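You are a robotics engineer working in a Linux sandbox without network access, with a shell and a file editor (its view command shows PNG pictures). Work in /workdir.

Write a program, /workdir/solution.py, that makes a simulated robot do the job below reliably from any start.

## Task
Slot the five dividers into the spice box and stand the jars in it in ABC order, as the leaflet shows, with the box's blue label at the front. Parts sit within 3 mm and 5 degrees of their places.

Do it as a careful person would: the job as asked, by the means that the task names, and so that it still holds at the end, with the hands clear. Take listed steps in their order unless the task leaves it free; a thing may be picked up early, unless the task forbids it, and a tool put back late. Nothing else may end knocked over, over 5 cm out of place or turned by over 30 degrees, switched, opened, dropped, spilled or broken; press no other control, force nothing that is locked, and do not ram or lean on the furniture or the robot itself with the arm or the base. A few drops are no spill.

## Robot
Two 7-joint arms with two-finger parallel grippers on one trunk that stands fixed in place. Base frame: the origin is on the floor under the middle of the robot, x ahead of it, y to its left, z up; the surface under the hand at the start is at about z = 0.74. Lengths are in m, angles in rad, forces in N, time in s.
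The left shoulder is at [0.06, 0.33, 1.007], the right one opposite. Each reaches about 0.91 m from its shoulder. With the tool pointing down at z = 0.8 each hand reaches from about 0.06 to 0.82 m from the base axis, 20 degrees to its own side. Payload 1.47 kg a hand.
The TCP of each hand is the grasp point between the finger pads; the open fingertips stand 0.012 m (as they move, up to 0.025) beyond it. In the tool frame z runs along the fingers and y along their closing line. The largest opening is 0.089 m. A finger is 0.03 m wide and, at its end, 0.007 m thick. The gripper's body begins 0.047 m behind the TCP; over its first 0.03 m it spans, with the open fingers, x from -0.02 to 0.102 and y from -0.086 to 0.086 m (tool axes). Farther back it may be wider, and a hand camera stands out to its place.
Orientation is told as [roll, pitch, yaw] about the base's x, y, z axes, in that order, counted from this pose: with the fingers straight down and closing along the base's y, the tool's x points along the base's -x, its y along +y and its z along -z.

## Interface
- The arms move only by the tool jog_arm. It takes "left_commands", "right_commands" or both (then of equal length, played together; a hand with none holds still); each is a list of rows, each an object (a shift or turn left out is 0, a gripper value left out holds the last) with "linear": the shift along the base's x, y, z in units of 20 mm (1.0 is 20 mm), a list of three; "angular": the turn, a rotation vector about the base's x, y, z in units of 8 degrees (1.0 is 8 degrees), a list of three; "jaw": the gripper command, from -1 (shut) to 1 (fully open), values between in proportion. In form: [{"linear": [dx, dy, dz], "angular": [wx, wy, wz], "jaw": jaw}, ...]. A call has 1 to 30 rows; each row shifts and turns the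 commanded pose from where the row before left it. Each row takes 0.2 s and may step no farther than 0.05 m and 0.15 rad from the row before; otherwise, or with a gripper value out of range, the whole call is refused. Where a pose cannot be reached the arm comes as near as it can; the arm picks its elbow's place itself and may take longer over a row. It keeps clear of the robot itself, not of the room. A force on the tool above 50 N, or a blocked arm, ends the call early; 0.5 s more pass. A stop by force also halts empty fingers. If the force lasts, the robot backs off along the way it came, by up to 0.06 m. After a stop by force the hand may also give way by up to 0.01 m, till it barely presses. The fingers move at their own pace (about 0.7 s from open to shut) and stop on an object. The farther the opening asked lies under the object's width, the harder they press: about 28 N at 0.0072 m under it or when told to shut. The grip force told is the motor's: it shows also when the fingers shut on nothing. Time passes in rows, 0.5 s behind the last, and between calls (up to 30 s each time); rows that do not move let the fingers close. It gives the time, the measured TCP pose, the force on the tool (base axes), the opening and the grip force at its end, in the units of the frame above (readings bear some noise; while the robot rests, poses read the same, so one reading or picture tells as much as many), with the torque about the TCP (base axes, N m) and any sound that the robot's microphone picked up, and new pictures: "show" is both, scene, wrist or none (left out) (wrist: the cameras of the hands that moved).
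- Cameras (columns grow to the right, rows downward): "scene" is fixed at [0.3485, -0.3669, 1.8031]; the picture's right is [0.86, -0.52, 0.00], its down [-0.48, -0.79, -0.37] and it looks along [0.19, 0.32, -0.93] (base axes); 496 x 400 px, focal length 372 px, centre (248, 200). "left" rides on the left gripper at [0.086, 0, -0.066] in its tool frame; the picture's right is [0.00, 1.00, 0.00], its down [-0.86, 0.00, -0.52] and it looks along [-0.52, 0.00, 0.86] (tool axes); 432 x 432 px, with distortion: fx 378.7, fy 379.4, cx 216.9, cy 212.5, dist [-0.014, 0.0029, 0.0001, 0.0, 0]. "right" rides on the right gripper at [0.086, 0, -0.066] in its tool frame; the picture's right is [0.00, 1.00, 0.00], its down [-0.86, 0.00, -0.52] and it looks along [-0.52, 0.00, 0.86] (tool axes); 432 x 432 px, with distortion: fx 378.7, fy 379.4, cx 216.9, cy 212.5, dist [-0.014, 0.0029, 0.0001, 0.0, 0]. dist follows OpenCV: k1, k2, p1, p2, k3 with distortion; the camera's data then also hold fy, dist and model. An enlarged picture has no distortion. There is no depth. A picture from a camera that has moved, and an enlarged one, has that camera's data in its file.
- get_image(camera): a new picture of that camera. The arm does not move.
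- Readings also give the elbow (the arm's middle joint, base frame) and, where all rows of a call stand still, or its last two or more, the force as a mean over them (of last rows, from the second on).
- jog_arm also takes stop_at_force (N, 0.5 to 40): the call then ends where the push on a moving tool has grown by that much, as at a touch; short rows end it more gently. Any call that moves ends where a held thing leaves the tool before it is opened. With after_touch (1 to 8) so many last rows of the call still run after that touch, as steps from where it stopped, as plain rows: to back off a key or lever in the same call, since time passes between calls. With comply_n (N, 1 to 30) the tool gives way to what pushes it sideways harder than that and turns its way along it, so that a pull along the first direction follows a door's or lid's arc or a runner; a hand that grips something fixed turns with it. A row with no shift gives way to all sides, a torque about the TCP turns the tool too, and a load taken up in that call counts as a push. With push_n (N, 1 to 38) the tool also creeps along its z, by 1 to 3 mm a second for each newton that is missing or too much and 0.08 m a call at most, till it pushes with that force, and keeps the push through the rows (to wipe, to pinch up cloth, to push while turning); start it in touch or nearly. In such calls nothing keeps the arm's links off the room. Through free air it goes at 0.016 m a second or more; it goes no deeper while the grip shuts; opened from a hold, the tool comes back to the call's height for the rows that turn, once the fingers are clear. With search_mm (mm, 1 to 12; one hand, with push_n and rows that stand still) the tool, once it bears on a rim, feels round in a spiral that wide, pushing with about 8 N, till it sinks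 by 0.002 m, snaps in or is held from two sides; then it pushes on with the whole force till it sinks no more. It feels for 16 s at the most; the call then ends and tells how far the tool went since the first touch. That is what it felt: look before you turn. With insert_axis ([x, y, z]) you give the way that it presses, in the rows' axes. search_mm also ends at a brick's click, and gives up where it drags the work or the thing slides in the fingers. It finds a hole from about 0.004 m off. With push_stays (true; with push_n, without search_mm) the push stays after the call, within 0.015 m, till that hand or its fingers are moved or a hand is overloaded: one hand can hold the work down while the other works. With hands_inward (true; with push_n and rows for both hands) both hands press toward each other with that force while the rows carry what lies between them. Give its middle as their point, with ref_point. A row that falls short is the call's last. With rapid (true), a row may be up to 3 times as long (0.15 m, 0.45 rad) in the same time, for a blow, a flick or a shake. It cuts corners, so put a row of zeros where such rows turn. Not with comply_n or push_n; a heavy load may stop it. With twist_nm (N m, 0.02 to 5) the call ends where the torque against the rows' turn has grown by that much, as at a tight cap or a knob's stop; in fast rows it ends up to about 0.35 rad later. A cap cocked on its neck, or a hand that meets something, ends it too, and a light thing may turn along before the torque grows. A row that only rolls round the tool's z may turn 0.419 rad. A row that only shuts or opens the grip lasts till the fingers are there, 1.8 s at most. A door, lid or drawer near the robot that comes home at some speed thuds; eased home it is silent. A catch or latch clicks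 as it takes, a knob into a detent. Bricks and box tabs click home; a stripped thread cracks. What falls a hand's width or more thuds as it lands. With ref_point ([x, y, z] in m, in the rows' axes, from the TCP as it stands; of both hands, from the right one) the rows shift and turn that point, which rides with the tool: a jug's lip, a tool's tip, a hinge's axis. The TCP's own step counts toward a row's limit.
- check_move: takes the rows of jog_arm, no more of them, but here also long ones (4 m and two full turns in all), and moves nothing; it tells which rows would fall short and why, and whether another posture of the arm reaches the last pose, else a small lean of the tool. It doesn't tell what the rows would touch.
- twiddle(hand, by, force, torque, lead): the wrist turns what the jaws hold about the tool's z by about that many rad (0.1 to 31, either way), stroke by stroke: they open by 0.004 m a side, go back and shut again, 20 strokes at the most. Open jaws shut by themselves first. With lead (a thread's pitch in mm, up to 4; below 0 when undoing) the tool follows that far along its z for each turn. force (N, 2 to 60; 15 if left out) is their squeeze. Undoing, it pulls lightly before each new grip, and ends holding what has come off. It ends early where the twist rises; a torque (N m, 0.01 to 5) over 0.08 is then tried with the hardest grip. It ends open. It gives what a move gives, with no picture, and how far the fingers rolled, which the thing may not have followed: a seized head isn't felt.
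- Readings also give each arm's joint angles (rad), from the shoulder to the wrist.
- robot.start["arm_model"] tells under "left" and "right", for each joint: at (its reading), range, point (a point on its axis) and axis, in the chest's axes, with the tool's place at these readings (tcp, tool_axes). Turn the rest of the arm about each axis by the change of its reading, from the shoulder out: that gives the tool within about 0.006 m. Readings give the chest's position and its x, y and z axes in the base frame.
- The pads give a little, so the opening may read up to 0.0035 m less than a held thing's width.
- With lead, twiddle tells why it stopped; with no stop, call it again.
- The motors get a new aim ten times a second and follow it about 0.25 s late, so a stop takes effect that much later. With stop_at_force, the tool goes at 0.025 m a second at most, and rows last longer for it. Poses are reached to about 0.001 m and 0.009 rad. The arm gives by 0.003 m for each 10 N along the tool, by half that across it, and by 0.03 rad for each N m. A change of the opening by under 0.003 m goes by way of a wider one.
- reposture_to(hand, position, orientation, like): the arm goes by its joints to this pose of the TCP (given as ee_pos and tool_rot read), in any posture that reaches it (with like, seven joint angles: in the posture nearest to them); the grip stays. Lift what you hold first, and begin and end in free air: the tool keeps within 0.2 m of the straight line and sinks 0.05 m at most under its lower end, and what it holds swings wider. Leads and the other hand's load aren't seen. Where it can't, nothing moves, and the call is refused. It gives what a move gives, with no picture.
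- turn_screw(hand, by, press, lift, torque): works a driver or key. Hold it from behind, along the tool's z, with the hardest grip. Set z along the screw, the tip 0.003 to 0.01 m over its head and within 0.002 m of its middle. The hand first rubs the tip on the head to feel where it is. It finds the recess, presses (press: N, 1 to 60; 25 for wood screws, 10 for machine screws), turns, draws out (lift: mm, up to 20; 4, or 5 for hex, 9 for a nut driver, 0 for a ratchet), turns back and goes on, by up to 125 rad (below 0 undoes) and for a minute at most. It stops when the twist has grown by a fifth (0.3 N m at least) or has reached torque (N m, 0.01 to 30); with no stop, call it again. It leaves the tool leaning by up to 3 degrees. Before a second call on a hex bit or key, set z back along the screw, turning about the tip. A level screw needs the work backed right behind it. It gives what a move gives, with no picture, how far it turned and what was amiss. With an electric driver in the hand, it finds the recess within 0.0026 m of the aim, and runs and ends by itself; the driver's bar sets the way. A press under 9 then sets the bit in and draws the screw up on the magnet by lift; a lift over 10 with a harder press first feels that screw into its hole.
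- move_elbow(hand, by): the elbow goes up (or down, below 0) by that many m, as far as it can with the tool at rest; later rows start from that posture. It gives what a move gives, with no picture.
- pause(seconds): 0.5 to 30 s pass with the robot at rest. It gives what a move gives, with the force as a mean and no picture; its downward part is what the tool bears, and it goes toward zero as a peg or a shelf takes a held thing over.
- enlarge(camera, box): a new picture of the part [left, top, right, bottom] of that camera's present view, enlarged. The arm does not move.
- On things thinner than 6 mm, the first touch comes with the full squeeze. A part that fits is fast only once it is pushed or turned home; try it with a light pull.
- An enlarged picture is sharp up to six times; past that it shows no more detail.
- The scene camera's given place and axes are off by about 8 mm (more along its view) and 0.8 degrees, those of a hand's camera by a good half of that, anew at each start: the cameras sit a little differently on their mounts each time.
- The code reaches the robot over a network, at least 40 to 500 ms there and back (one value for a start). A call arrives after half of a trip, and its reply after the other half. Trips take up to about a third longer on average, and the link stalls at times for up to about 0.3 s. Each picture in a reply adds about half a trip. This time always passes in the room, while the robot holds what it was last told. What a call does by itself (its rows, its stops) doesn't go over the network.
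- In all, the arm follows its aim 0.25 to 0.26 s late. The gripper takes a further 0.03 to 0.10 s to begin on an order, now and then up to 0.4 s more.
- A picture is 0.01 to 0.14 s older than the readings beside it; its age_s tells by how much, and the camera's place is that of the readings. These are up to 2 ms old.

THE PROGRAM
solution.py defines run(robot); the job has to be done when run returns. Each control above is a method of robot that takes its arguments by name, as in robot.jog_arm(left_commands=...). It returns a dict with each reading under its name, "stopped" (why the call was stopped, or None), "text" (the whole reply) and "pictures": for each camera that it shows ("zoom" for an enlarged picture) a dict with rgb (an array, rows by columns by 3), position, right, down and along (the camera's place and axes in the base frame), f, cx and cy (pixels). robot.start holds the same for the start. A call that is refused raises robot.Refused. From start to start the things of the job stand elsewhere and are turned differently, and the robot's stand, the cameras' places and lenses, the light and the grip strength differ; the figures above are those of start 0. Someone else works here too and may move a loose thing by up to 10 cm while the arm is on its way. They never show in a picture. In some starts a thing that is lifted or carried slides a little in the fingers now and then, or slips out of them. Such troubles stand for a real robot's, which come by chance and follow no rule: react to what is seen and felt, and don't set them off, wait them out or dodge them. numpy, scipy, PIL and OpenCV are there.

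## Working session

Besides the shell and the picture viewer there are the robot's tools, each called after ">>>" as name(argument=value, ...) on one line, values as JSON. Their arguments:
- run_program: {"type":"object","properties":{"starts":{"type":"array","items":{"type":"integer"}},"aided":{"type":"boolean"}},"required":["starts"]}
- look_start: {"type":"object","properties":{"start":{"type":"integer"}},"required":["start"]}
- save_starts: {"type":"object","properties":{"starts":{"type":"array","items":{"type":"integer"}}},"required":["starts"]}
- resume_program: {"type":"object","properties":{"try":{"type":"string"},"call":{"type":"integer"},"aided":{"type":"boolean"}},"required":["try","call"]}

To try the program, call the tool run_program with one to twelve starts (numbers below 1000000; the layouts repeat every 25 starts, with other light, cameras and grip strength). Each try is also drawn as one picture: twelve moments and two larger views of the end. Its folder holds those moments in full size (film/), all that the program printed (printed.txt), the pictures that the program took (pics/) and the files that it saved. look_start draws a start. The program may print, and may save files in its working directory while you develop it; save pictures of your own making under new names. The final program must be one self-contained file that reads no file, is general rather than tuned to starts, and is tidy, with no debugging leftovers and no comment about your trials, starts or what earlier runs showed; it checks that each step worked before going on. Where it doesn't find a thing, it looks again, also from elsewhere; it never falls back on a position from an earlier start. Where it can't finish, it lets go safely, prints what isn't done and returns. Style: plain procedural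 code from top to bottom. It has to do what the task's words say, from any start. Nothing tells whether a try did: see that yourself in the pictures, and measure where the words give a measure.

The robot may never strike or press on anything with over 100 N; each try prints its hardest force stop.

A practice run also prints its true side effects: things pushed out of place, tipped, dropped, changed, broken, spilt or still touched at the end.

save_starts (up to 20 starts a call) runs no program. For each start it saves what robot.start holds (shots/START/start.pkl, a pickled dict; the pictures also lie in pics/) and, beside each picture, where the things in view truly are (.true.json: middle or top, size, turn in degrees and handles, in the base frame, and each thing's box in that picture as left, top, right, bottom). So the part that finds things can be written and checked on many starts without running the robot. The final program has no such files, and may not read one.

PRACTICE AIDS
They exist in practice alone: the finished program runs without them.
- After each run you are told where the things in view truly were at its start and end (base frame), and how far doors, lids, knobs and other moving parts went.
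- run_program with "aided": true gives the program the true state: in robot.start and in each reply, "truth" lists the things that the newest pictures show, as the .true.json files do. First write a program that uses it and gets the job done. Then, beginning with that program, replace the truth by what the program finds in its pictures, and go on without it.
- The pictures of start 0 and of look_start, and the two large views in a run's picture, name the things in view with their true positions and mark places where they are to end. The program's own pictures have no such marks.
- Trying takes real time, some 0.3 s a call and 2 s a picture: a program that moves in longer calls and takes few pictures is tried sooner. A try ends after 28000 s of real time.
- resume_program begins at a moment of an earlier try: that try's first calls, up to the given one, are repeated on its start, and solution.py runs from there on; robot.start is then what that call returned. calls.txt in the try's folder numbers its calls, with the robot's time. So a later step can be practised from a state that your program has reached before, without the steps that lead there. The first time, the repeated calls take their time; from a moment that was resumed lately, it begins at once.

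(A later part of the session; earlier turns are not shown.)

```bash
cd /workdir && cat src/g_spot.py src/h_look.py
```

```text
# ---------------------------------------------------------------- finding a part in any pose

def grips_on(point, slopes, up, depth, width, plunge=0.0):
    """Grips in a part's frame, with the camera to either side; up is the direction that is up when it is set down.

    The fingers come in from that side, at these angles (degrees) to the part's x, and the TCP stays that far short
    of the point. With a plunge they go on by that much, or till they touch what the part lies on.
    """
    grips, x = [], np.eye(3)[0]
    for slope, flip in itertools.product(np.radians(slopes), (1, -1)):
        fingers, closing = -math.cos(slope) * x - math.sin(slope) * up, flip * np.cross(x, up)
        axes = np.stack([np.cross(closing, fingers), closing, fingers], 1)
        grips.append({"point": np.array(point) - depth * fingers, "axes": axes, "along": point[0], "up": up,
                      "width": width, "opening": max(width + 0.012, 0.022), "plunge": plunge})
    return grips


def divider_model(kind):
    """A divider with x along it and z toward its top.

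    Its edges are rows of a point, a direction and the normals of the two faces that meet there. Its paints are
    shades with the spots that have them, its turns leave it looking the same, and a find scores over "sure".
    """
    half, (x, y, z) = np.array([DIVIDER_LENGTH[kind], DIVIDER_THICK, DIVIDER_HEIGHT]) / 2, np.eye(3)
    edges, spots, grips = [], [], []
    for face, sign in itertools.product((y, -y), (1, -1)):
        edges += [(half * (t * x + face + sign * z), x, face, sign * z) for t in np.linspace(-0.92, 0.92, 8)]
        edges += [(half * (sign * x + face + t * z), z, face, sign * x) for t in np.linspace(-0.7, 0.7, 4)]
        for notch, depth in itertools.product(*NOTCHES[kind]):
            edges.append((half * face + (notch + sign * 0.0027) * x + depth * z, z, face, face))
        spots += [half * (t * x + face + 0.6 * sign * z) for t in (-0.88, 0.15, 0.88)]
    for along in (0.0, 0.03, 0.06, half[0] - 0.012, half[0] + 0.002):
        grips += grips_on((along, 0.0, 0.012), (90, 76, 64, 104), z, 0.012, DIVIDER_THICK)
        for sign in (1, -1)[:1 + (along > 0)]:
            grips += grips_on((sign * along, half[1], 0.0), (90, 78, 102), y, fingertip(0.052), DIVIDER_HEIGHT, 0.009)
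    return {"name": kind + " divider", "round": False, "half": half, "edges": np.array(edges), "sure": 0.68,
            "paints": [(WOODS[kind], np.array(spots))], "grips": grips, "turns": [np.eye(3), rotation(math.pi * z)]}


def jar_model(name):
    """A jar with x from its foot to its lid; its edges are those seen from its y side."""
    half, (x, y, z) = np.array([JAR_HEIGHT / 2, JAR_RADIUS, JAR_RADIUS]), np.eye(3)
    stations = np.r_[-0.033:0.016:0.008, 0.026, 0.034]
    edges = [(t * x + side * JAR_RADIUS * z, x, y, y) for t in stations for side in (1, -1)]
    for angle in np.radians(np.arange(15, 360, 30)):
        out = math.sin(angle) * y + math.cos(angle) * z
        rings = (-0.039, 0.0195, -x), (0.013, JAR_RADIUS, out), (0.023, LID_RADIUS, out), (0.039, 0.0205, x)
        edges += [(t * x + radius * out, np.cross(x, out), out, end) for t, radius, end in rings]
    around = JAR_RADIUS * np.array([y, 0.7 * (y + z), 0.7 * (y - z)])
    paints = [(JARS[name][0], around + 0.031 * x), (SPICES[name], np.r_[around - 0.03 * x, around + 0.008 * x])]
    places = (0.024, (0, 20, 40, 52, 70, 90)), (0.0, (70, 90, 110)), (-0.024, (90, 110, 128, 140))
    grips = [grip for along, slopes in places for grip in grips_on((along, 0.0, 0.0), slopes, y, 0.012, 2 * JAR_RADIUS)]
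    grips += [dict(grip, up=-x) for grip in grips_on((-0.024, 0.0, 0.0), [180], y, 0.012, 2 * JAR_RADIUS)]
    grips += [dict(grips[0], point=0.003 * y, axes=np.stack([-flip * z, flip * x, -y], 1), width=JAR_HEIGHT,
                   opening=FULL_OPENING) for flip in (1, -1)]
    return {"name": name + " jar", "round": True, "half": half, "edges": np.array(edges), "sure": 0.54, "grips": grips,
            "paints": paints, "turns": rotation(np.radians(np.arange(0, 360, 15))[:, None] * x)}


def rim_model():
    points, normals = box_outline()
    ups = np.tile(UP, (len(points), 1))
    return {"round": False, "paints": [], "edges": np.stack([points, np.cross(normals, UP), ups, ups], 1)}


def edge_field(view, prisms):
    """The picture's edges as complex numbers of twice their normal's angle, less those of the known boards."""
    weight = cv2.erode(view["clear"], np.ones((3, 3)))
    for x, y, yaw, half_x, half_y, radius, top in prisms:
        if min(half_x, half_y) < 0.006 and radius == 0:
            signs = np.array([(1, 1, 1), (1, -1, 1), (-1, -1, 1), (-1, 1, 1)])
            corners = place((x, y, yaw), signs * [half_x, half_y, top])
            cv2.polylines(weight, [np.rint(project(view, corners)).astype(np.int32)], True, 0.0, 3)
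    slope = edge_slopes(view["rgb"])
    return weight * slope / (cv2.dilate(np.abs(slope), np.ones((3, 3))) + 0.001)


def likeness(view, colour):
    """How like this shade each pixel is, from -1 to 1, whether it lies in light or in shadow."""
    shades = shade(cv2.blur(view["rgb"], (3, 3))) - state["table shade"][view["hand"]]
    wanted = np.array(colour[:2])
    depth = np.clip(shades[..., :2] @ wanted / (wanted @ wanted), 0.6, 1.6)
    misfit = np.dstack([shades[..., :2] - depth[..., None] * wanted, 0.15 * (shades[..., 2] - colour[2])])
    allowed = 0.1 + 0.15 * np.linalg.norm(wanted)
    return (view["clear"] * (2 / (1 + (misfit ** 2).sum(2) / allowed ** 2) - 1)).astype(np.float32)


def smoothed(field, blur):
    """An edge field as two planes, blurred, with its crests kept about one high."""
    return cv2.GaussianBlur(np.dstack([field.real, field.imag]), (0, 0), blur) * max(0.55 * blur, 1)


def pose_scores(view, field, paints, model, centres, axes, least_seen=1.0):
    """How well poses of a part fit a view's edges and colours; at least that share of its edges is to be in view."""
    sight = unit(camera(view)[0] - centres)
    if model["round"]:
        across = unit(np.cross(axes[..., 0], sight))
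        axes = np.stack([axes[..., 0], np.cross(across, axes[..., 0]), across], -1)
    to_base, sight, edges = axes.transpose(0, 2, 1), (sight[:, None] @ axes)[:, 0], model["edges"]
    points = centres[:, None] + edges[:, 0] @ to_base
    pixels = project(view, points)
    along = (project(view, points + 0.001 * edges[:, 1] @ to_base) - pixels) @ [1, 1j]
    weight = np.abs(along) * ((sight @ edges[:, 2].T > 0) | (sight @ edges[:, 3].T > 0))
    agree = -(sample(field, pixels) @ [1, 1j] * np.exp(-2j * np.angle(along))).real
    counted = np.maximum((weight * sample(view["clear"], pixels)).sum(1), least_seen * weight.sum(1))
    score = (weight * agree).sum(1) / counted
    for paint, (_, spots) in zip(paints, model["paints"]):
        score += 0.3 / len(paints) * sample(paint, project(view, centres[:, None] + spots @ to_base)).mean(1)
    return score


def sunk(model, centres, axes, prisms):
    """How deep each pose puts the part into the table or into these obstacles."""
    half = model["half"]
    spine = centres[:, None] + np.linspace(-0.8, 0.8, 5)[:, None] * half[0] * axes[:, None, :, 0]
    inside = 0.6 * half[1] - gaps(spine.reshape(-1, 3), prisms).min(1).reshape(-1, 5).mean(1)
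    down = np.abs(axes[:, 2]) * half
    girth = np.hypot(down[:, 1], down[:, 2]) if model["round"] else down[:, 1] + down[:, 2]
    return np.maximum(inside, 0) + np.maximum(TABLE + down[:, 0] + girth - centres[:, 2], 0)


def edge_guesses(view, field, paints, model, random, count=20000):
    """Random poses that lay one of the part's long edges on an edge in the picture, beside its colour."""
    weight = np.abs(field) ** 2 * (cv2.dilate(np.max(paints, 0), np.ones((9, 9))) + 1.05) ** 2
    rows, columns = np.divmod(random.choice(weight.size, count, p=(weight / weight.sum()).ravel()), weight.shape[1])
    origin, axes = camera(view)
    rays = np.c_[(np.c_[columns, rows] - view["centre"]) / view["focal"], np.ones(count)] @ axes.T
    angle = np.angle(smoothed(field, 1.5)[rows, columns] @ [1, 1j]) / 2
    level = unit(np.cross(np.cross(rays, np.c_[-np.sin(angle), np.cos(angle)] @ axes[:, :2].T), UP))
    tilt, roll = random.normal(size=(2, count, 1)) * random.integers(2, size=(2, count, 1))
    tilt *= 0.8 if model["round"] else 0.15
    long = unit(np.cos(tilt) * level + np.sin(tilt) * unit(rays)) * random.choice([-1, 1], (count, 1))
    wide = unit(np.cross(long, UP)) * random.choice([-1, 1], (count, 1))
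    if not model["round"]:
        wide[::2] = unit(UP - long * long[:, 2:] + 0.4 * roll * wide)[::2]
    height = TABLE + model["half"][1] + model["half"][2] * wide[:, 2] + 0.11 * random.random(count) ** 2
    points = origin + rays * ((height - origin[2]) / np.minimum(rays[:, 2], -0.1))[:, None]
    centres = points + random.uniform(-1, 1, (count, 1)) * model["half"][0] * long - model["half"][2] * wide
    return centres, np.stack([long, np.cross(wide, long), wide], -1)


def nudged(centres, axes, size, model, random):
    """Poses shifted and turned at random, each in a few of its six ways, and now and then turned over."""
    count = len(centres)
    steps = size * random.normal(size=(count, 6)) * (random.random((count, 6)) < 0.45) * [3, 2, 1, 3, 1, 1.5]
    turns = steps[:, 3:] / model["half"][[2, 0, 0]]
    turns += math.pi * np.eye(3)[random.integers(2, size=count)] * (random.random((count, 1)) < 0.06)
    return centres + (axes @ steps[:, :3, None])[..., 0], axes @ rotation(turns)


def locate(views, model, prisms):
    """The pose (middle, axes) in which a part fits these views best, and its score.

    Many guesses are bettered side by side, on ever sharper edges, while the poorer ones are left behind.
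    """
    random = np.random.default_rng(0)
    sharp = [edge_field(view, [] if model["round"] else prisms) for view in views]
    paints = [[likeness(view, colour) for colour, _ in model["paints"]] for view in views]

    def rate(centres, axes, fields):
        fits = [pose_scores(*sight, model, centres, axes) for sight in zip(views, fields, paints)]
        return np.mean(fits, 0) - 30 * sunk(model, centres, axes, prisms)

    guesses = [edge_guesses(*sight, model, random) for sight in zip(views, sharp, paints)]
    scores = np.concatenate([rate(*guess, [smoothed(field, 4.0) for field in sharp]) for guess in guesses])
    centres, axes = map(np.concatenate, zip(*guesses))
    for blur, kept, size in SEARCH_STAGES:
        fields, order = [smoothed(field, blur) for field in sharp], np.argsort(-scores)
        distinct = np.sort(np.unique(np.rint(centres[order] / (8 * size)), axis=0, return_index=True)[1])
        centres, axes = centres[order[distinct[:kept]]], axes[order[distinct[:kept]]]
        scores, parents = rate(centres, axes, fields), np.arange(2400) % len(centres)
        for _ in range(6):
            children = nudged(centres[parents], axes[parents], size, model, random)
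            for parent, *child in zip(parents, rate(*children, fields), *children):
                if child[0] > scores[parent]:
                    scores[parent], centres[parent], axes[parent] = child
    return (centres[scores.argmax()], axes[scores.argmax()]), scores.max()


def seen_shift(view, model, pose, direction, most):
    """How far a close view shows a part shifted from its pose in this direction; None if it doesn't show it."""
    steps = np.linspace(-most, most, 61)
    scores = pose_scores(view, smoothed(edge_field(view, []), 2.0), [], model, pose[0] + steps[:, None] * direction,
                         np.tile(pose[1], (len(steps), 1, 1)), 0.1)
    note('  hover', model.get("name"), round(scores.max(), 2), round(1000 * steps[scores.argmax()], 1))  #dbg
    return steps[scores.argmax()] if scores.max() > 0.25 else None


# ---------------------------------------------------------------- looking

def look(hand):
    picture = state["robot"].get_image(camera=hand)["pictures"][hand]
    keep(hand, picture, None)  #dbg
    return make_view(hand, picture, reading(hand, "gripper_width"))


def view_pose(hand, target, distance, wrist=0.0, slant=(0.0, 0.0)):
    """A tool pose whose camera looks at the target with this slant, or as near to that as the arm can."""
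    out = bearing(hand, target)
    for change in sorted(np.arange(-0.5, 0.9, 0.05), key=abs):
        for twist in (0.0, 0.5, -0.5, 1.0, -1.0):
            lean = np.array(slant) + change * toward(out)[:2]
            axes = tool_axes(out + wrist + twist, lean) @ rotation([0.0, CAMERA_SLANT, 0.0])
            tool = target - distance * tool_axes(0, lean)[:, 2] - axes @ CAMERA_PLACE, axes
            if tool[0][2] > TRAVEL_HEIGHT and reaches(hand, *tool) and wrist_bend(hand, *tool) > 0.3:
                if room(tool, FULL_OPENING, [FAR_AWAY]) > 0.012:
                    return tool
    return None


def look_at(hand, target, distance, wrist=0.0, slant=(0.0, 0.0)):
    """Look at a target with the empty hand; gives a list with the view, which is empty if the arm can't."""
    goal = view_pose(hand, np.array(target, float), distance, wrist, slant)
    if goal is None:
        return []
    use(hand)
    travel(hand, goal, opening=FULL_OPENING, within=0.03)
    return [look(hand)]


def nearer_hand(point):
    return "left" if point[1] > 0 else "right"


def look_over(hand, spots):
    return [view for x, y in spots for view in look_at(hand, (x, y, TABLE), 0.56)]


def spot_box(views):
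    score, pose = best_match(wood_map(views, BOX_RIM - 0.007), box_pattern)
    note('spot box', round(score, 2), pose.round(3))  #dbg
    return pose if score > 0.55 else None


def calibrate_hand(hand, views, box_known):
    """Calibrate a hand's camera on the box, which is looked at from several sides."""
    for distance in (0.32, 0.38, 0.44):
        middle = at_height(state["box"], BOX_RIM)
        for wrist, slant in ((-2.0, 0.45), (0.0, 0.0), (2.0, 0.45)):
            views = views + look_at(hand, middle, distance, wrist, -slant * toward(bearing(hand, middle) + wrist)[:2])
        box, agreeing = calibrate(hand, views, state["box"], box_known)
        note('calibrated', hand, round(agreeing, 2), box.round(4), (1000 * state["mount"][hand]).round(1))  #dbg
        if agreeing > 0.6:
            state["box"] = box
            return views
        state["mount"][hand], box_known = np.zeros(7), False
        views = look_at(hand, middle, 0.56)
        box = spot_box(views)
        state["box"] = state["box"] if box is None else box
    raise RuntimeError(f"the {hand} camera could not be calibrated on the box")


def label_share(views, side):
    """How much of the label's place on a long wall (side: 1 or -1 along the box's y) is not wood; None if unseen."""
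    grid = grid_points((0.052, 0.009), 0.003, 0)
    points = place(state["box"], np.dstack([grid[..., 0], grid[..., 2] + side * BOX_HALF[1], grid[..., 1] + 0.77]))
    normal = side * toward(state["box"][2] + math.pi / 2)
    shares = []
    for view in views:
        shades, seen = shades_at(view, points)
        if seen.mean() > 0.6 and unit(view["origin"] - points[3, 17]) @ normal > 0.22:
            shares.append(1 - is_wood(shades)[seen].mean())
    return min(shares, default=None)


def find_label(views):
    """Turn the box's frame so that its y runs from the label's wall to the back."""
    for side in (-1, 1):
        normal = side * toward(state["box"][2] + math.pi / 2)
        wall = at_height(state["box"], 0.77) + BOX_HALF[1] * normal
        if label_share(views, side) is None:
            hand = nearer_hand(wall + 0.2 * normal)
            facing = wrap(angle_of(normal) - bearing(hand, wall))
            views = views + look_at(hand, wall, 0.33, np.clip(facing, -2.0, 2.0), -0.45 * normal[:2])
    front, back = (0.5 if share is None else share for share in (label_share(views, -1), label_share(views, 1)))
    note('label', front, back)  #dbg
    if abs(front - back) < 0.25:
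        raise RuntimeError("the box's label was not found")
    if back > front:
        state["box"] = combine(state["box"], (0, 0, math.pi))


def measure_box(hand):
    """Look at the box from above and note its pose; if it has been moved, search for it. Gives the views."""
    guess = state["box"]
    for wrist in (0.0, 1.3, -1.3):
        views = look_at(hand, at_height(guess, BOX_RIM), 0.32, wrist)
        pose = fit_outline(views, guess, box_outline()) if views else None
        if pose is not None:
            note('box', hand, (1000 * (pose - state["box"])).round(1))  #dbg
            state["box"] = pose
            return views
        pose = spot_box(look_at(hand, at_height(guess, BOX_RIM), 0.52, wrist))
        if pose is not None:
            guess = np.r_[pose[:2], guess[2] + wrap(2 * (pose[2] - guess[2])) / 2]
    raise RuntimeError("the box was not found")


def spot_rack(views):
    """The rack's rough pose in these views."""
    field = wood_map(views, RACKED_TOP - 0.01)
    field[(np.abs(local(state["box"], table_grid(0))[..., :2]) < BOX_HALF + 0.012).all(-1)] = -1
    return best_match(field, rack_pattern)[1]


def find_rack(guess):
    """Look at the rack from above and note its pose, which the two long dividers in it give."""
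    for wrist in (0.0, 1.3, -1.3, 0.6):
        views = look_at("right", at_height(guess, RACKED_TOP), 0.42, wrist)
        guess = spot_rack(views) if views else guess
        ends = [fit_outline(views, combine(guess, (0, y, 0)), divider_outline("long")) if views else None
                for y in (-RACK_PITCH, RACK_PITCH)]
        if ends[0] is not None and ends[1] is not None:
            state["rack"] = rack = np.mean(ends, 0)
            note('rack found', rack.round(4), (1000 * (ends[1] - ends[0])).round(1))  #dbg
            state["racked"] = {k: combine(rack, (0, (k - 2) * RACK_PITCH, 0)) for k in range(len(RACK_ORDER))}
            return
    raise RuntimeError("the dividers were not found")


def note_jars(views):
    """Note the jars that these views show standing on the table or the box's floor; gives their names.

    A lid that is read best at a greater height belongs to a jar that stands on the dividers or on other jars.
    """
    best, on_lids = {}, (TABLE + BOX_FLOOR) / 2 + JAR_HEIGHT
    for view, floor in itertools.product(views, (TABLE, BOX_FLOOR, BOX_RIM, on_lids)):
        for name, (pose, fit) in lids_in(view, floor + JAR_HEIGHT).items():
            perched = floor > BOX_FLOOR
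            if fit > best.get(name, [0.0])[0] and (perched or in_box(pose) == (floor == BOX_FLOOR)):
                best[name] = fit, pose, perched
    found = {name: pose for name, (_, pose, perched) in best.items() if not perched}
    state["jars"].update(found)
    return set(found)


def survey():
    """Find the box, the dividers, the jars and the free table, and calibrate both hand cameras."""
    views = {}
    for hand, spots in SURVEY_SPOTS.items():
        views[hand] = look_over(hand, spots)
        state["table shade"][hand] = table_shade(views[hand])
    state["box"] = spot_box(views["left"] + views["right"])
    if state["box"] is None:
        state["box"] = spot_box(look_over("left", [(0.6, 0.1)]) + look_over("right", [(0.6, -0.1), (0.6, -0.3)]))
    if state["box"] is None:
        raise RuntimeError("the box was not found")
    close = calibrate_hand("right", views["right"], False)
    find_rack(spot_rack(views["right"] + views["left"]))
    close += calibrate_hand("left", views["left"], True)
    find_label(close)
    note_jars(close)
    for x, y in ((0.55, 0.25), (0.78, 0.15), (0.78, 0.4), (0.5, 0.45), (0.45, 0.05)):
        if len(state["jars"]) < len(JARS):
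            note_jars(look_at("left", (x, y, TABLE), 0.42, 0.8))
    note('jars', {k: v.round(3).tolist() for k, v in state["jars"].items()})  #dbg
    map_table(close + views["right"] + views["left"])
```

```bash
cd /workdir && cat src/h_pick.py src/i_jars.py
```

```text
# ---------------------------------------------------------------- picking up a part in any pose

def holds(hand, width):
    """Whether the fingers, whose pads give a little, are shut on a thing of this width."""
    return width - 0.0037 < reading(hand, "gripper_width") < width + 0.004


def withdraw(hand, opening):
    """Open the fingers and lift the hand clear, and note where that was."""
    set_opening(hand, opening)
    point, axes = state["aim"][hand] = tool_pose(hand)
    state["let go at"] = point
    move(hand, [(at_height(point, max(point[2] + 0.02, TRAVEL_HEIGHT)), axes)], 0.08, rest=1)


def on_part(pose, grip):
    """The tool pose for a grip that is given in a part's frame."""
    return pose[0] + pose[1] @ grip["point"], pose[1] @ grip["axes"]


def backed(tool, distance):
    return shifted(tool, -distance * tool[1][:, 2])


def effort(hand, pose, grip, prisms):
    """What it costs a hand to hold a part at this pose, in tilt, stretch, twist and lack of room; None if it can't."""
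    tool = on_part(pose, grip)
    tilt = math.acos(np.clip(-tool[1][2, 2], -1, 1))
    tools = [tool, backed(tool, 0.07), shifted(tool, 0.09 * UP)]
    if tilt > 1.0 or not all(reaches(hand, *each, FULL_STRETCH) for each in tools):
        return None
    free = min(room(backed(tool, distance), grip["opening"], prisms) for distance in (0.0, 0.03, 0.07))
    stretch = max(np.linalg.norm(wrist_span(hand, *each)) for each in tools)
    failures = sum(np.linalg.norm(tool[0] - point) < 0.01 and np.allclose(tool[1], axes, atol=0.2)
                   for point, axes in state["failed"])
    cost = tilt ** 2 + 6 * max(stretch - 0.61, 0) + 0.02 * wrist_angle(hand, *tool) ** 2 + 100 * max(0.004 - free, 0)
    return cost + failures if free > 0.0005 else None


def ways_to_grip(model, pose, prisms):
    """The ways to grip a part at this pose, easiest first, as (effort, hand, the grip's number, the part's pose)."""
    options, poses = [], [(pose[0], pose[1] @ turn) for turn in model["turns"]]
    for hand, (number, grip) in itertools.product(SHOULDER, enumerate(model["grips"])):
        ways = [(effort(hand, turned, grip, prisms), hand, number, turned) for turned in poses]
        options += sorted((way for way in ways if way[0] is not None), key=lambda way: way[0])[:1]
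    return sorted(options, key=lambda way: way[0])


def resting_poses(hand, model, grip, up, near, prisms):
    """Poses on the free table, the nearest first, at which this grip can leave a part with that direction up."""
    spots = free_spots(prisms)
    distances = np.array([np.linalg.norm(spots[:, :2] - shoulder[:2], axis=1) for shoulder in SHOULDER.values()])
    spots, attitude = spots[np.abs(distances - 0.5).min(0) < 0.14], rotation(np.cross(up, UP) * math.pi / 2)
    for spot in spots[np.argsort(np.linalg.norm(spots[:, :2] - near[:2], axis=1))][:400:5]:
        for heading in np.radians(np.arange(0, 360, 30)):
            pose = spot + abs(model["half"] @ up) * UP, rotation(heading * UP) @ attitude
            spine = spot + np.linspace(-1, 1, 7)[:, None] * model["half"][0] * pose[1][:, 0]
            if gaps(spine - UP, prisms).min() > 0.05 and on_map(state["surface"], spine + (spine - spot) * 0.2).all():
                if effort(hand, pose, grip, prisms) is not None:
                    yield pose


def plan_pick(model, pose, prisms, onward):
    """Choose how to grip a part; onward holds the effort that follows for each hand and grip that can place it.

    Gives the hand, the grip's number and the part's pose. If none of those grips can be had, it gives another
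    one with a resting pose where they can, or at least one in the open; if there's no grip at all, None.
    """
    options, into_the_open = ways_to_grip(model, pose, prisms), []
    direct = [option for option in options if option[1:3] in onward]
    if direct:
        return *min(direct, key=lambda option: option[0] + onward[option[1:3]][0])[1:], None
    for _, hand, number, turned in options[:8]:
        grip = model["grips"][number]
        rests = list(itertools.islice(resting_poses(hand, model, grip, grip["up"], pose[0], prisms), 0, 50, 5))
        following = [(option[0] + onward[option[1:3]][0], rest) for rest in rests
                     for option in ways_to_grip(model, rest, prisms) if option[1:3] in onward]
        if following:
            return hand, number, turned, min(following, key=lambda way: way[0])[1]
        into_the_open += [(hand, number, turned, rest) for rest in rests]
    return into_the_open[0] if into_the_open else None


def take_part(hand, model, pose, grip, lift):
    """Look at a part from close by, grip it and lift it; gives the grip as made, or None if it isn't in the hand."""
    tool, state["let go at"] = on_part(pose, grip), pose[0]
    state["failed"].append(tool)
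    use(hand)
    if travel(hand, backed(tool, 0.07), max(TRAVEL_HEIGHT, tool[0][2] + lift), opening=grip["opening"]):
        return None
    across = pose[1][:, 2] if model["round"] else tool[1][:, 1]
    shift = seen_shift(look(hand), model, pose, across, 0.025 if model["round"] else 0.002)
    if shift is None:
        return None
    tool = shifted(tool, shift * across * model["round"])
    if not (move(hand, [backed(tool, 0.06), tool], 0.05, stop_at_force=5.0) or settle(hand, tool, 0.001, 3)):
        if grip["plunge"] and move(hand, [backed(tool, -grip["plunge"])], 0.01, stop_at_force=2.0):
            move(hand, [backed(tool_pose(hand), 0.0015)], rest=1)
        set_opening(hand, 0.0)
        point, axes = tool_pose(hand)
        note('gripped', reading(hand, 'gripper_width'), (1000 * (point - tool[0]) @ axes).round(1), reading(hand, 'wrist_force'), reading(hand, 'ft_torque'))  #dbg
        look(hand)  #dbg
        if holds(hand, grip["width"]):
            state["failed"].pop()
            offset, pitch = (point - tool[0]) @ tool[1] * [1, 0, 1], turn_between(tool[1], axes) @ tool[1] * [0, 1, 0]
            move(hand, [shifted(tool, lift * UP)], 0.06, rest=1)
            if holds(hand, grip["width"]):
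                return dict(grip, point=grip["point"] + grip["axes"] @ offset, axes=grip["axes"] @ rotation(pitch))
    note('LOST', model["name"], reading(hand, 'gripper_width'), tool_pose(hand)[0] - tool[0])  #dbg
    withdraw(hand, grip["opening"])
    return None


def put_part_down(hand, grip, poses):
    """Lower the held part till it touches, at the first of these poses that the arm gets to, and let go of it."""
    for pose in poses:
        tool = on_part(pose, grip)
        if holds(hand, grip["width"]) and not travel(hand, shifted(tool, 0.09 * UP), TURNING_HEIGHT, 0.15):
            near = shifted(tool, 0.01 * UP)
            if not (move(hand, [near], 0.05, stop_at_force=3.0) or settle(hand, near, 0.001, 2)):
                move(hand, [shifted(tool, -0.008 * UP)], 0.015, stop_at_force=2.0)
            break
    note('put down', (1000 * (tool_pose(hand)[0] - tool[0])).round(1), reading(hand, 'gripper_width'))  #dbg
    withdraw(hand, grip["opening"])


def look_around(spot):
    """Views of a place from three sides."""
    hand, target = nearer_hand(spot + [0.0, 0.05, 0.0]), at_height(spot, TABLE + 0.03)
    return [view for wrist, slant in ((1.3, 0.35), (0.0, 0.0), (-1.3, 0.35))
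            for view in look_at(hand, target, 0.38, wrist, -slant * toward(bearing(hand, target) + wrist)[:2])]


def find_part(model, key, near):
    """Search for a jar (key: its name) or a divider (key: its number), around this place first and then farther off.

    Gives its pose; for a jar that is seen standing it notes that and gives None.
    """
    grid = [np.array([x, y, 0.0]) for x in (0.38, 0.58, 0.78) for y in np.arange(-0.6, 0.7, 0.2)]
    grid.sort(key=lambda spot: np.linalg.norm(spot[:2] - near[:2]))
    best = (0.0, None)
    for spot in [at_height(near, 0.0)] + grid[:14]:
        for _ in range(2):
            views = look_around(spot)
            if key in note_jars(views):
                return None
            pose, score = locate(views, model, obstacles(key)) if len(views) > 1 else (None, 0.0)
            note('located', model["name"], spot.round(2), round(score, 2), pose and (pose[0].round(3), pose[1][2].round(2)))  #dbg
            best = max(best, (score, pose), key=lambda found: found[0])
            if score < model["sure"] - 0.25 or np.linalg.norm(pose[0][:2] - spot[:2]) < 0.1:
                break
            spot = pose[0]
        if best[0] > model["sure"]:
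            break
    if best[0] < model["sure"] - 0.2:
        raise RuntimeError(f"the {model['name']} was not found")
    return best[1]


# ---------------------------------------------------------------- handling jars

def grasp_as_made(hand, pose):
    """The tool's present pose in the frame of a thing that the fingers have just centred between them."""
    point, axes = tool_pose(hand)
    across = unit(axes[:, 1] * [1, 1, 0])
    middle = at_height(pose, 0) + across * (across @ (point - at_height(pose, 0)))
    return local((*middle[:2], pose[2]), point), rotation(-pose[2] * UP) @ axes


def jar_grasps(tilt):
    """Tool poses on a jar that stands on the table, in its own frame, all round at this tilt."""
    turns = [tool_axes(heading, tilt * toward(heading)[:2]) for heading in np.radians(np.arange(0, 360, 15))]
    return [((TABLE + JAR_HEIGHT - 0.015) * UP - 0.012 * axes[:, 2], axes) for axes in turns]


def on_jar(pose, grasp):
    return on_thing(pose, grasp, lid_height(pose) - TABLE - JAR_HEIGHT)


def before_jar(tool):
    """Where the hand looks at a jar before it closes in."""
    return shifted(tool, 0.05 * (1 + tool[1][2, 2]) * UP - 0.05 * tool[1][:, 2])


def carried(tool, grasp):
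    """The tool over this pose, high enough for its jar to pass over the others."""
    return at_height(tool[0], grasp[0][2] + JAR_HEIGHT + 0.02), tool[1]


def jar_ease(hand, pose, grasp, prisms):
    """How well the hand can hold a jar at this pose: its room, a little less for a strained arm; below 0 if not."""
    tool = on_jar(pose, grasp)
    if not all(reaches(hand, *t, FULL_STRETCH) for t in (tool, before_jar(tool), carried(tool, grasp))):
        return -1.0
    strain = max(np.linalg.norm(wrist_span(hand, *carried(tool, grasp))) - 0.6, 0.0)
    free = min(room(tool, JAR_OPENING, prisms), room(before_jar(tool), JAR_OPENING, prisms), 0.01)
    return free - 0.0015 if free < 0.002 else free * (1 - 12 * strain - 0.05 * abs(wrist_angle(hand, *tool))) + 0.001


def plan_into_cell(name):
    """The hand and the upright grasp that take a jar straight to its cell, or None."""
    prisms, best = obstacles(name), (0.001, None)
    for hand in SHOULDER:
        for grasp in jar_grasps(0.0):
            at_cell = jar_ease(hand, cell(name), grasp, prisms)
            if at_cell > best[0]:
                at_jar = jar_ease(hand, state["jars"][name], grasp, prisms)
                best = max(best, (min(at_cell, at_jar), (hand, grasp, cell(name))), key=lambda b: b[0])
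        if best[0] > 0.004:
            break
    return best[1]


def plan_aside(name, keep_clear=()):
    """The hand, the grasp and the free spot for bringing a jar within the left hand's easy reach, or None."""
    pose, prisms = state["jars"][name], obstacles(name)
    spots = free_spots(prisms + list(keep_clear))
    spots = spots[np.abs(np.linalg.norm(spots[:, :2] - SHOULDER["left"][:2], axis=1) - 0.53) < 0.11]
    spots = spots[np.argsort(np.linalg.norm(spots[:, :2] - pose[:2], axis=1))]
    for tilt in np.radians([0, 15, 30, 45, 58]):
        options = [(jar_ease(hand, pose, grasp, prisms), hand, grasp)
                   for hand, grasp in itertools.product(SHOULDER, jar_grasps(tilt))]
        for ease, hand, grasp in sorted(options, key=lambda option: -option[0])[:4]:
            for spot in spots[:400:3] if ease > 0.002 else []:
                for turn in (0.0, 0.5, -0.5, 1.0, -1.0, 1.5, -1.5):
                    goal = np.r_[spot[:2], wrap(pose[2] + turn)]
                    if jar_ease(hand, goal, grasp, prisms) > 0.005:
                        return hand, grasp, goal
    return None


def right_jar(name, pose):
    """Pick up a jar that has fallen and stand it on a free spot, or first lay it where that can be done."""
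    model, prisms, onward = jar_model(name), obstacles(name), {}
    pose = pose[0], pose[1] @ rotation([math.atan2(pose[1][2, 2], pose[1][2, 1]), 0.0, 0.0])
    if pose[1][2, 0] > 0.97 and pose[0][2] < BOX_FLOOR + JAR_HEIGHT / 2 + 0.004:
        pose = pose[0], pose[1] @ rotation(math.pi * UP)
    for hand, (number, grip) in itertools.product(SHOULDER, enumerate(model["grips"])):
        from_the_lid = grip["axes"][0, 2] < -0.6
        for rest in resting_poses(hand, model, grip, np.eye(3)[0], pose[0], prisms) if from_the_lid else []:
            cost = effort(hand, rest, grip, prisms)
            if cost < 1.2:
                onward[hand, number] = cost, rest
                break
    plan = plan_pick(model, pose, prisms, onward)
    if plan is None:
        make_room(name, pose[0], [prism(at_height(pose[0], 0), (0, 0), 1.0, 0.08)])
        state["let go at"] = pose[0]
        return
    hand, number, pose, rest = plan
    note('right jar', name, hand, number, np.degrees(heading_and_lean(on_part(pose, model["grips"][number])[1])[1]).round(), rest is None)  #dbg
    made = take_part(hand, model, pose, model["grips"][number], 0.09)
    if made is not None:
        put_part_down(hand, made, [rest or onward[hand, number][1], pose])


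def find_jar(name, near):
    """Find a jar, which may have been moved or have fallen, and see to it that it stands."""
    for _ in range(10):
        if name in note_jars(look_at(nearer_hand(near + [0.0, 0.12, 0.0]), at_height(near, TABLE + 0.04), 0.38)):
            return
        pose = find_part(jar_model(name), name, near)
        if pose is None:
            return
        state["jars"].pop(name, None)
        right_jar(name, pose)
        near = state["let go at"]
    raise RuntimeError(f"the fallen {name} jar could not be stood up")


def take_jar(hand, name, grasp):
    """Look at a jar from close by, grip it and lift it; gives the grasp as made, or None if it isn't in the hand."""
    pose = state["jars"][name]
    use(hand)
    if travel(hand, before_jar(on_jar(pose, grasp)), opening=JAR_OPENING):
        return None
    seen = lids_in(look(hand), lid_height(pose))
    note('take', name, hand, pose.round(3), np.degrees(heading_and_lean(on_jar(pose, grasp)[1])[0]).round(), np.degrees(np.linalg.norm(heading_and_lean(grasp[1])[1])).round(), {k: round(float(v[1]), 2) for k, v in seen.items()}, name in seen and (1000 * (seen[name][0] - pose)).round(1))  #dbg
    if name not in seen or np.linalg.norm(seen[name][0][:2] - pose[:2]) > 0.005:
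        return None
    state["jars"][name] = seen[name][0]
    if abs(wrap(seen[name][0][2] - pose[2])) > 0.12:
        return None
    pose = seen[name][0]
    tool = on_jar(pose, grasp)
    if move(hand, [tool], 0.05, stop_at_force=5.0) or settle(hand, tool, 0.0015, 2):
        withdraw(hand, JAR_OPENING)
        return None
    set_opening(hand, 0.0)
    if holds(hand, 2 * JAR_RADIUS):
        made = grasp_as_made(hand, pose)
        made = shifted(made, (TABLE + JAR_HEIGHT - lid_height(pose)) * UP)
        move(hand, [carried(tool, grasp)], 0.08, rest=1)
        if holds(hand, 2 * JAR_RADIUS):
            return made
    note('LOST', name, reading(hand, 'gripper_width'), tool_pose(hand)[0] - tool[0])  #dbg
    withdraw(hand, JAR_OPENING)
    return None


def lower_jar(hand, grasp, goal):
    """Carry the held jar over a pose and lower it till it touches; gives whether it stands on the floor there."""
    tool = on_jar(goal, grasp)
    above, near = carried(tool, grasp), shifted(tool, 0.008 * UP)
    if travel(hand, above, above[0][2], 0.15) or settle(hand, above, 0.0015, 2):
        return False
    look(hand)  #dbg
    if not (move(hand, [near], 0.05, stop_at_force=3.0) or settle(hand, near, 0.0008, 3)):
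        move(hand, [shifted(tool, -0.005 * UP)], 0.015, stop_at_force=2.5)
    note('set', (1000 * (tool_pose(hand)[0] - tool[0])).round(1), reading(hand, 'wrist_force'), reading(hand, 'gripper_width'))  #dbg
    return tool_pose(hand)[0][2] < tool[0][2] + 0.02


def set_jar_down(hand, name, grasp, goal):
    """Stand the held jar at a pose, or else back where it came from; gives whether it is seen standing after."""
    for spot in (goal, state["jars"][name]):
        down = lower_jar(hand, grasp, spot)
        if not holds(hand, 2 * JAR_RADIUS):
            break
        if down:
            state["jars"][name] = state["let go at"] = spot
            set_opening(hand, JAR_OPENING)
            move(hand, [before_jar(on_jar(spot, grasp))], 0.06, rest=1)
            seen = note_jars([look(hand)])
            note('stood', name, name in seen, (1000 * local(spot, at_height(state["jars"][name], 0))[:2]).round(1), np.degrees(wrap(state["jars"][name][2] - spot[2])).round(1))  #dbg
            return name in seen
    note('LOST in carry', name, reading(hand, 'gripper_width'), tool_pose(hand)[0])  #dbg
    withdraw(hand, JAR_OPENING)
    return False


def shift_jar(name, plan):
    """Move a jar as planned; if it isn't seen standing after that, find it."""
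    hand, grasp, goal = plan
    state["let go at"] = state["jars"][name]
    made = take_jar(hand, name, grasp)
    if made is None or not set_jar_down(hand, name, made, goal):
        find_jar(name, state["let go at"])


def make_room(key, spot, keep_clear):
    """Bring the nearest of the jars that stand around a part to a free spot outside these prisms."""
    distances = {name: np.linalg.norm(pose[:2] - spot[:2]) + 0.05 * in_box(pose)
                 for name, pose in state["jars"].items()}
    for name in sorted(distances, key=distances.get)[:5]:
        plan = plan_aside(name, keep_clear) if name != key and distances[name] < 0.2 else None
        if plan is not None:
            note('make room', name, plan[0], plan[2].round(3))  #dbg
            return shift_jar(name, plan)
    raise RuntimeError(f"a part at {spot[:2].round(2)} is out of reach")


def set_aside(name, keep_clear=()):
    """Bring a jar to a free spot; if its neighbours are in the hand's way, bring one of them instead."""
    pose, plan = state["jars"][name], plan_aside(name, keep_clear)
    note('aside', name, plan and (plan[0], plan[2].round(3)))  #dbg
    if plan is None:
        make_room(name, pose, list(keep_clear) + [prism(pose, (0, 0), 1.0, 0.08)])
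    else:
        shift_jar(name, plan)


def in_place(name, within):
    """Whether a jar was last seen that near the middle of its cell, and turned by 1.6 degrees a mm of that at most."""
    if name not in state["jars"]:
        return False
    error = state["jars"][name] - cell(name)
    return np.linalg.norm(error[:2]) < within and abs(wrap(error[2])) < 28 * within


def stand_jar(name):
    """Stand a jar in its cell, with its label to the front."""
    for attempt in range(12):
        if name not in state["jars"]:
            find_jar(name, np.array([0.6, 0.25, 0.0]))
        if in_place(name, 0.0018 if attempt < 5 else 0.0025):
            return
        if attempt > 1:
            note_jars(measure_box("left"))
        in_cell = [jar for jar, pose in state["jars"].items() if np.linalg.norm((pose - cell(name))[:2]) < 0.03]
        in_way = next((jar for jar in in_cell if jar != name), None)
        plan = None if in_way else plan_into_cell(name)
        if plan is None:
            set_aside(in_way or name)
        else:
            shift_jar(name, plan)
    raise RuntimeError(f"the {name} jar could not be stood in its cell")


def stand_jars():
    """Stand the jars in the box in ABC order, then look at all of them and put right what has shifted."""
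    waiting = list(JARS)
    measure_box("left")
    for _ in range(4):
        for name in waiting:
            stand_jar(name)
        for name in sorted(set(JARS) - note_jars(measure_box("left"))):
            find_jar(name, state["jars"][name])
        waiting = [name for name in JARS if not in_place(name, 0.0025)]
        note('final', waiting, max(round(1000 * np.linalg.norm((state["jars"][n] - cell(n))[:2]), 1) for n in JARS))  #dbg
        if not waiting:
            return
    raise RuntimeError("some jars do not stay in their places")
```

```bash
cd /workdir && cat src/j_box.py src/k_div.py src/z_run.py
```

```text
# ---------------------------------------------------------------- bringing the box to the front

def box_is_handy(box, limit):
    """Whether the left hand reaches all cells, and the right hand all grooves, with the box at this pose."""
    corners = place(box, [(x * 1.5 * PITCH, y * PITCH, 0.92) for x in (-1, 1) for y in (-1, 1)])
    return all(reaches(hand, point, tool_axes(bearing(hand, point)), limit) for hand in SHOULDER for point in corners)


def box_way(start, goal, turning):
    """Poses for sliding the box, which turns within that part of the way (from, to)."""
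    turn, poses = wrap(goal[2] - start[2]), []
    marks = [(0.0, 0.0), (turning[0], 0.0), (turning[1], 1.0), (1.0, 1.0)]
    ends = [np.r_[start[:2] + slid * (goal[:2] - start[:2]), start[2] + turned * turn] for slid, turned in marks]
    for a, b in zip(ends, ends[1:]):
        steps = math.ceil(max(np.linalg.norm(b[:2] - a[:2]) / 0.012, abs(b[2] - a[2]) / 0.07))
        poses += [a + (b - a) * (k + 1) / steps for k in range(steps)]
    return [np.array(start)] + poses


def swept(way):
    return [prism(pose, BOX_HALF, 1.0) for pose in way]


def jars_in_way(way):
    middles = np.array([at_height(pose, 0) for pose in state["jars"].values()])
    distance = gaps(middles, swept(way)) - JAR_RADIUS
    return [name for name, gap in zip(state["jars"], distance) if gap.min() < min(0.012, gap[0] - 0.002)]


def way_is_open(way):
    """Whether the box keeps on the table and off the leaflet and the dividers' rack."""
    rim = np.concatenate([place(pose, box_outline()[0][::5] * [1.06, 1.06, 0]) for pose in way[2:]])
    stubs = [(x, y, 0) for x in np.linspace(-0.088, 0.088, 9) for y in (-0.092, 0.092)]
    stubs += [(x * (0.118 if abs(k) == 1 else 0.09), k * RACK_PITCH, 0) for x in (-1, 1) for k in range(-2, 3)]
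    distance = gaps(place(state["rack"], stubs), swept(way)).min(0)
    clear_of_rack = distance.min() > min(0.012, distance[0] - 0.002) and distance[-1] > 0.025
    return clear_of_rack and on_map(state["surface"], rim).all()


def plan_wall_grasp(way):
    """The hand and the grasp on a wall that can follow the box along this way, or None."""
    prisms = [jar_prism(pose) for name, pose in state["jars"].items() if name not in jars_in_way(way)] + [FAR_AWAY]
    best = (FULL_STRETCH, None)
    for hand in SHOULDER:
        for side, flip in itertools.product(np.arange(4) * math.pi / 2, (-1, 1)):
            wall = toward(side) * np.r_[BOX_HALF - BOX_WALL / 2, 0]
            grasp = at_height(wall, BOX_RIM + 0.003), tool_axes(side + flip * math.pi / 2)
            tools = [on_thing(pose, grasp) for pose in way] + [on_thing(way[k], grasp, 0.1) for k in (0, -1)]
            strain = max(np.linalg.norm(wrist_span(hand, *tool)) for tool in tools)
            if strain < best[0] and all(reaches(hand, *tool, FULL_STRETCH) for tool in tools):
                if all(room(tool, DIVIDER_OPENING, prisms) > 0.005 for tool in tools[:len(way):3] + tools[-3:]):
                    best = (strain, (hand, grasp))
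    return best[1]


def plan_slide():
    """The way for the box to a handy place that has the fewest jars in it, with the hand and the grasp."""
    start, options = state["box"], []
    for x, y in itertools.product(np.arange(0.41, 0.6, 0.015), np.arange(-0.14, 0.14, 0.015)):
        goal = np.array([x, y, BOX_FRONT_YAW])
        if box_is_handy(goal, EASY_STRETCH):
            for turning in ((0, 1), (0, 0), (0.5, 0.5), (0.5, 1), (1, 1)):
                way = box_way(start, goal, turning)
                cost = len(jars_in_way(way)) + 3 * np.linalg.norm(goal[:2] - start[:2]) + 0.002 * len(way)
                options.append((cost, way))
    for _, way in sorted(options, key=lambda option: option[0]):
        hold = plan_wall_grasp(way) if way_is_open(way) else None
        if hold is not None:
            return way, *hold
    raise RuntimeError("there is no room to bring the box to the front")


def slide_box(way, hand, grasp):
    """Take the box by a wall and slide it along the way."""
    use(hand)
    tool = on_thing(way[0], grasp)
    over_wall = not travel(hand, shifted(tool, 0.07 * UP), opening=DIVIDER_OPENING)
    rim = at_height(state["box"], 0.0), rotation(state["box"][2] * UP)
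    seen = over_wall and seen_shift(look(hand), rim_model(), rim, tool[1][:, 1], 0.002) is not None
    if seen and not move(hand, [tool], 0.05, stop_at_force=5.0):
        set_opening(hand, 0.0)
        if holds(hand, BOX_WALL):
            if not move(hand, [on_thing(pose, grasp, 0.0015) for pose in way] + [on_thing(way[-1], grasp)], rest=1):
                state["box"] = way[-1]
    withdraw(hand, DIVIDER_OPENING)
    measure_box(hand)


def bring_box_to_front():
    """Slide the box to where the hands reach into it, with its label toward the robot."""
    for _ in range(14):
        if box_is_handy(state["box"], EASY_STRETCH + 0.008) and abs(wrap(state["box"][2] - BOX_FRONT_YAW)) < 0.07:
            return
        way, hand, grasp = plan_slide()
        in_way = jars_in_way(way)
        note('slide', way[0].round(3), way[-1].round(3), len(way), hand, grasp[0].round(3), in_way)  #dbg
        if in_way:
            set_aside(in_way[0], swept(way))
        else:
            slide_box(way, hand, grasp)
    raise RuntimeError("the box could not be brought to the front")


# ---------------------------------------------------------------- handling dividers

def standing(pose, top):
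    """The pose (middle, axes) of a divider that stands at this x, y and yaw with its top at this height."""
    return at_height(pose, top - DIVIDER_HEIGHT / 2), rotation(pose[2] * UP)


def plan_handover(giver, grip, taker, new_grip):
    """A pose in the air at which one hand holds a divider across its height and the other gets at its top."""
    for swing in (0.0, 0.35, -0.35, 0.7, -0.7):
        side = toward(SIDE[taker] * math.pi / 2 + swing)
        face, top = unit(UP - side), unit(UP + side)
        pose = MEETING_POINT, np.stack([np.cross(face, top), face, top], 1)
        tools = (giver, on_part(pose, grip)), (taker, on_part(pose, new_grip))
        if all(reaches(hand, *tool) and abs(wrist_angle(hand, *tool)) < 2.2 for hand, tool in tools):
            return pose
    return None


def ways_into(model, groove, prisms):
    """For each hand and grip that gets a divider into its grooves: the effort, its pose there and the handover."""
    ways, grips = {}, model["grips"]
    for cost, hand, number, seat in ways_to_grip(model, standing(groove, BOX_RIM), prisms):
        if grips[number]["along"] == 0:
            ways[hand, number] = cost + 0.1 * (hand == "left"), seat, None
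    for (taker, new_number), (cost, seat, _) in sorted(ways.items(), key=lambda way: -way[1][0]):
        for number, grip in enumerate(grips):
            if grip["width"] == DIVIDER_HEIGHT and 0.05 < abs(grip["along"]) < model["half"][0]:
                meeting = plan_handover(other(taker), grip, taker, grips[new_number])
                if meeting is not None:
                    ways[other(taker), number] = cost + 5 * abs(grip["along"]), seat, (meeting, grips[new_number])
    return ways


def measure_divider(key):
    """Look at a divider in the rack from above and note its pose; gives whether it stands there."""
    guess = state["racked"][key]
    facing = wrap(2 * (guess[2] - bearing("right", guess))) / 2
    for wrist in (facing, 0.0):
        views = look_at("right", at_height(guess, RACKED_TOP), 0.27, wrist)
        pose = fit_outline(views, guess, divider_outline(RACK_ORDER[key])) if views else None
        if pose is not None:
            note('divider', key, pose.round(4), (1000 * (pose - guess)).round(1))  #dbg
            state["racked"][key] = pose
            return True
    return False


def hand_over(giver, grip, meeting, new_grip):
    """Pass the held divider to the other hand; gives whether that holds it."""
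    taker, held, tool = other(giver), on_part(meeting, grip), on_part(meeting, new_grip)
    there = not (travel(giver, held, TURNING_HEIGHT, 0.15) or settle(giver, held, 0.001, 3))
    if there and holds(giver, grip["width"]) and not travel(taker, backed(tool, 0.07), opening=DIVIDER_OPENING):
        look(taker)  #dbg
        if not (move(taker, [tool], 0.05, stop_at_force=5.0) or settle(taker, tool, 0.001, 3)):
            set_opening(taker, 0.0)
            note('handed', reading(taker, 'gripper_width'), reading(taker, 'wrist_force'), reading(giver, 'gripper_width'), reading(giver, 'wrist_force'))  #dbg
            look(taker)  #dbg
            if holds(taker, DIVIDER_THICK):
                set_opening(giver, grip["opening"])
                move(giver, [backed(held, 0.08)], 0.08)
                park(giver)
                return True
        set_opening(taker, DIVIDER_OPENING)
        move(taker, [backed(tool, 0.08)], 0.08)
    note('NO HANDOVER')  #dbg
    park(taker)
    return False


def wiggle(hand, yaw, along, across, push):
    """Bear down lightly with the held divider while it goes to and fro along itself and a little across."""
    phase = np.linspace(0, 2 * math.pi, 31)
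    path = np.c_[along * np.arcsin(np.sin(phase)) / (math.pi / 2), across, np.zeros(31)]
    rows = [row(step) for step in np.diff(place((0, 0, yaw), path), axis=0)]
    stopped = jog(hand, rows, push_n=push, insert_axis=[0.0, 0.0, -1.0])
    state["aim"][hand] = tool_pose(hand)
    return stopped


def lower_divider(hand, grip, seat):
    """Bring the held divider over the box, feel for its grooves and work it down; gives whether it went in."""
    tool, yaw = on_part(seat, grip), angle_of(seat[1][:, 0])
    above = shifted(tool, (DIVIDER_HEIGHT + 0.01) * UP)
    if travel(hand, shifted(tool, DIVIDER_LIFT * UP), tool[0][2] + DIVIDER_LIFT, 0.15):
        return False
    look(hand)  #dbg
    if move(hand, [above], 0.06, rest=1) or settle(hand, above, 0.001, 3):
        return False
    move(hand, [shifted(tool, (DIVIDER_HEIGHT - 0.006) * UP)], 0.015, stop_at_force=0.6)
    aside, weave = np.r_[0, np.ones(29), 0], np.sin(np.linspace(0, 6 * math.pi, 31))
    sweeps, height = [0.0, 0.001, -0.001, 0.0, 0.002, -0.002], DIVIDER_HEIGHT
    for _ in range(12):
        before, height = height, tool_pose(hand)[0][2] - tool[0][2]
        note('lowered', (1000 * (tool_pose(hand)[0] - tool[0]) @ seat[1]).round(1), np.degrees(turn_between(tool[1], tool_pose(hand)[1])).round(2), reading(hand, 'wrist_force'), reading(hand, 'ft_torque'))  #dbg
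        if height < (0.003 if before - height > 0.0005 else 0.012) or not holds(hand, DIVIDER_THICK):
            break
        if height < DIVIDER_HEIGHT - 0.005:
            wiggle(hand, yaw, 0.001, 0.001 * weave, 3.0 if before - height > 0.0005 else 7.0)
        elif sweeps:
            wiggle(hand, yaw, 0.003 if len(sweeps) > 3 else 0.0045, sweeps.pop(0) * aside, 1.0)
    return height < 0.012 and holds(hand, DIVIDER_THICK)


def press_divider(hand, kind, groove):
    """Press a divider home near both its ends with the shut fingers; gives whether its top lies at its height."""
    heights = []
    heading = groove[2] + math.pi * (abs(wrap(groove[2] - heading_and_lean(tool_pose(hand)[1])[0])) > math.pi / 2)
    for end in (1, -1):
        top = place(groove, (end * (DIVIDER_LENGTH[kind] / 2 - 0.027), 0.0, BOX_RIM + fingertip(0.0)))
        travel(hand, (top + 0.018 * UP, tool_axes(heading)), 0.845, opening=0.0)
        move(hand, [(top - 0.005 * UP, tool_axes(heading))], 0.02, stop_at_force=8.0)
        heights.append(tool_pose(hand)[0][2] - top[2])
    note('pressed', (1000 * np.array(heights)).round(1))  #dbg
    return max(np.abs(heights)) < 0.0025


def move_divider(model, key, pose, groove):
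    """Take a divider from this pose toward its grooves; gives the hand that put it in, or None if it's elsewhere."""
    prisms = obstacles(key)
    onward = ways_into(model, groove, prisms)
    plan = plan_pick(model, pose, prisms, onward)
    if plan is None:
        make_room(key, pose[0], [prism(np.r_[pose[0][:2], angle_of(pose[1][:, 0])], (model["half"][0], 0), 1.0, 0.06)])
        state["let go at"] = pose[0]
        return None
    hand, number, pose, rest = plan
    _, seat, handover = onward.get((hand, number), (0.0, None, None))
    note('move divider', hand, number, model["grips"][number]["along"], model["grips"][number]["up"], 'rest' * (rest is not None), 'handover' * (handover is not None))  #dbg
    if handover:
        use(other(hand))
    grip = take_part(hand, model, pose, model["grips"][number], DIVIDER_LIFT)
    if grip is None:
        return None
    if handover and hand_over(hand, grip, *handover):
        hand, grip, handover = other(hand), handover[1], None
    if not (rest or handover) and lower_divider(hand, grip, seat):
        withdraw(hand, grip["opening"])
        return hand
    note('NOT IN', reading(hand, 'gripper_width'), tool_pose(hand)[0])  #dbg
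    rests = resting_poses(hand, model, grip, grip["up"], pose[0], prisms)
    put_part_down(hand, grip, ([rest] if rest else list(itertools.islice(rests, 2))) + [pose])
    return None


def fit_divider(kind, spot):
    """Take a divider of this kind from the rack and slot it into its grooves; if it ends elsewhere, fetch it there."""
    model = divider_model(kind)
    key = min((k for k in state["racked"] if RACK_ORDER[k] == kind),
              key=lambda k: np.linalg.norm(state["racked"][k][:2] - SHOULDER["right"][:2]))
    state["let go at"] = state["racked"][key]
    for attempt in range(8):
        measure_box("right")
        if attempt == 0 and measure_divider(key):
            pose = standing(state["racked"][key], RACKED_TOP)
        else:
            pose = find_part(model, key, state["let go at"])
        if pose[1][2, 2] < -0.7:
            pose = pose[0], pose[1] * [1, -1, -1]
        groove = combine(state["box"], spot)
        hand = move_divider(model, key, pose, groove)
        if hand and (press_divider(hand, kind, groove) or press_divider(hand, kind, groove)):
            del state["racked"][key]
            state["fitted"].append((kind, spot))
            return
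    raise RuntimeError(f"a {kind} divider could not be fitted")


# ---------------------------------------------------------------- the job

def give_up(why):
    """Say what is left to do, and set down what the hands may still hold."""
    jars = [name for name in JARS if not in_place(name, 0.0025)]
    print(f"Not done, as {why}. Dividers left: {len(GROOVES) - len(state['fitted'])}. Jars left: {jars}.")
    note("Not done:", why)  #dbg
    for hand in SHOULDER:
        if reading(hand, "grip_force") > 5 and reading(hand, "gripper_width") > 0.002:
            point, axes = state["aim"][hand] = tool_pose(hand)
            move(hand, [(at_height(point, TABLE), axes)], 0.025, stop_at_force=2.0)
            withdraw(hand, min(reading(hand, "gripper_width") + 0.012, FULL_OPENING))


def run(robot):
    state.clear()
    state.update(robot=robot, reply=robot.start, prints=lid_prints(), jars={}, racked={}, fitted=[], failed=[])
    state["aim"] = {hand: tool_pose(hand) for hand in SHOULDER}
    state["mount"] = {hand: np.zeros(7) for hand in SHOULDER}
    state["table shade"] = {}
    state["heights"] = np.full(table_grid(0).shape[:2], TABLE)
    try:
        survey()
        bring_box_to_front()
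        for kind, spot in GROOVES:
            fit_divider(kind, spot)
        stand_jars()
    except (RuntimeError, ValueError, robot.Refused) as why:
        give_up(why)
    for hand in SHOULDER:
        park(hand)
```

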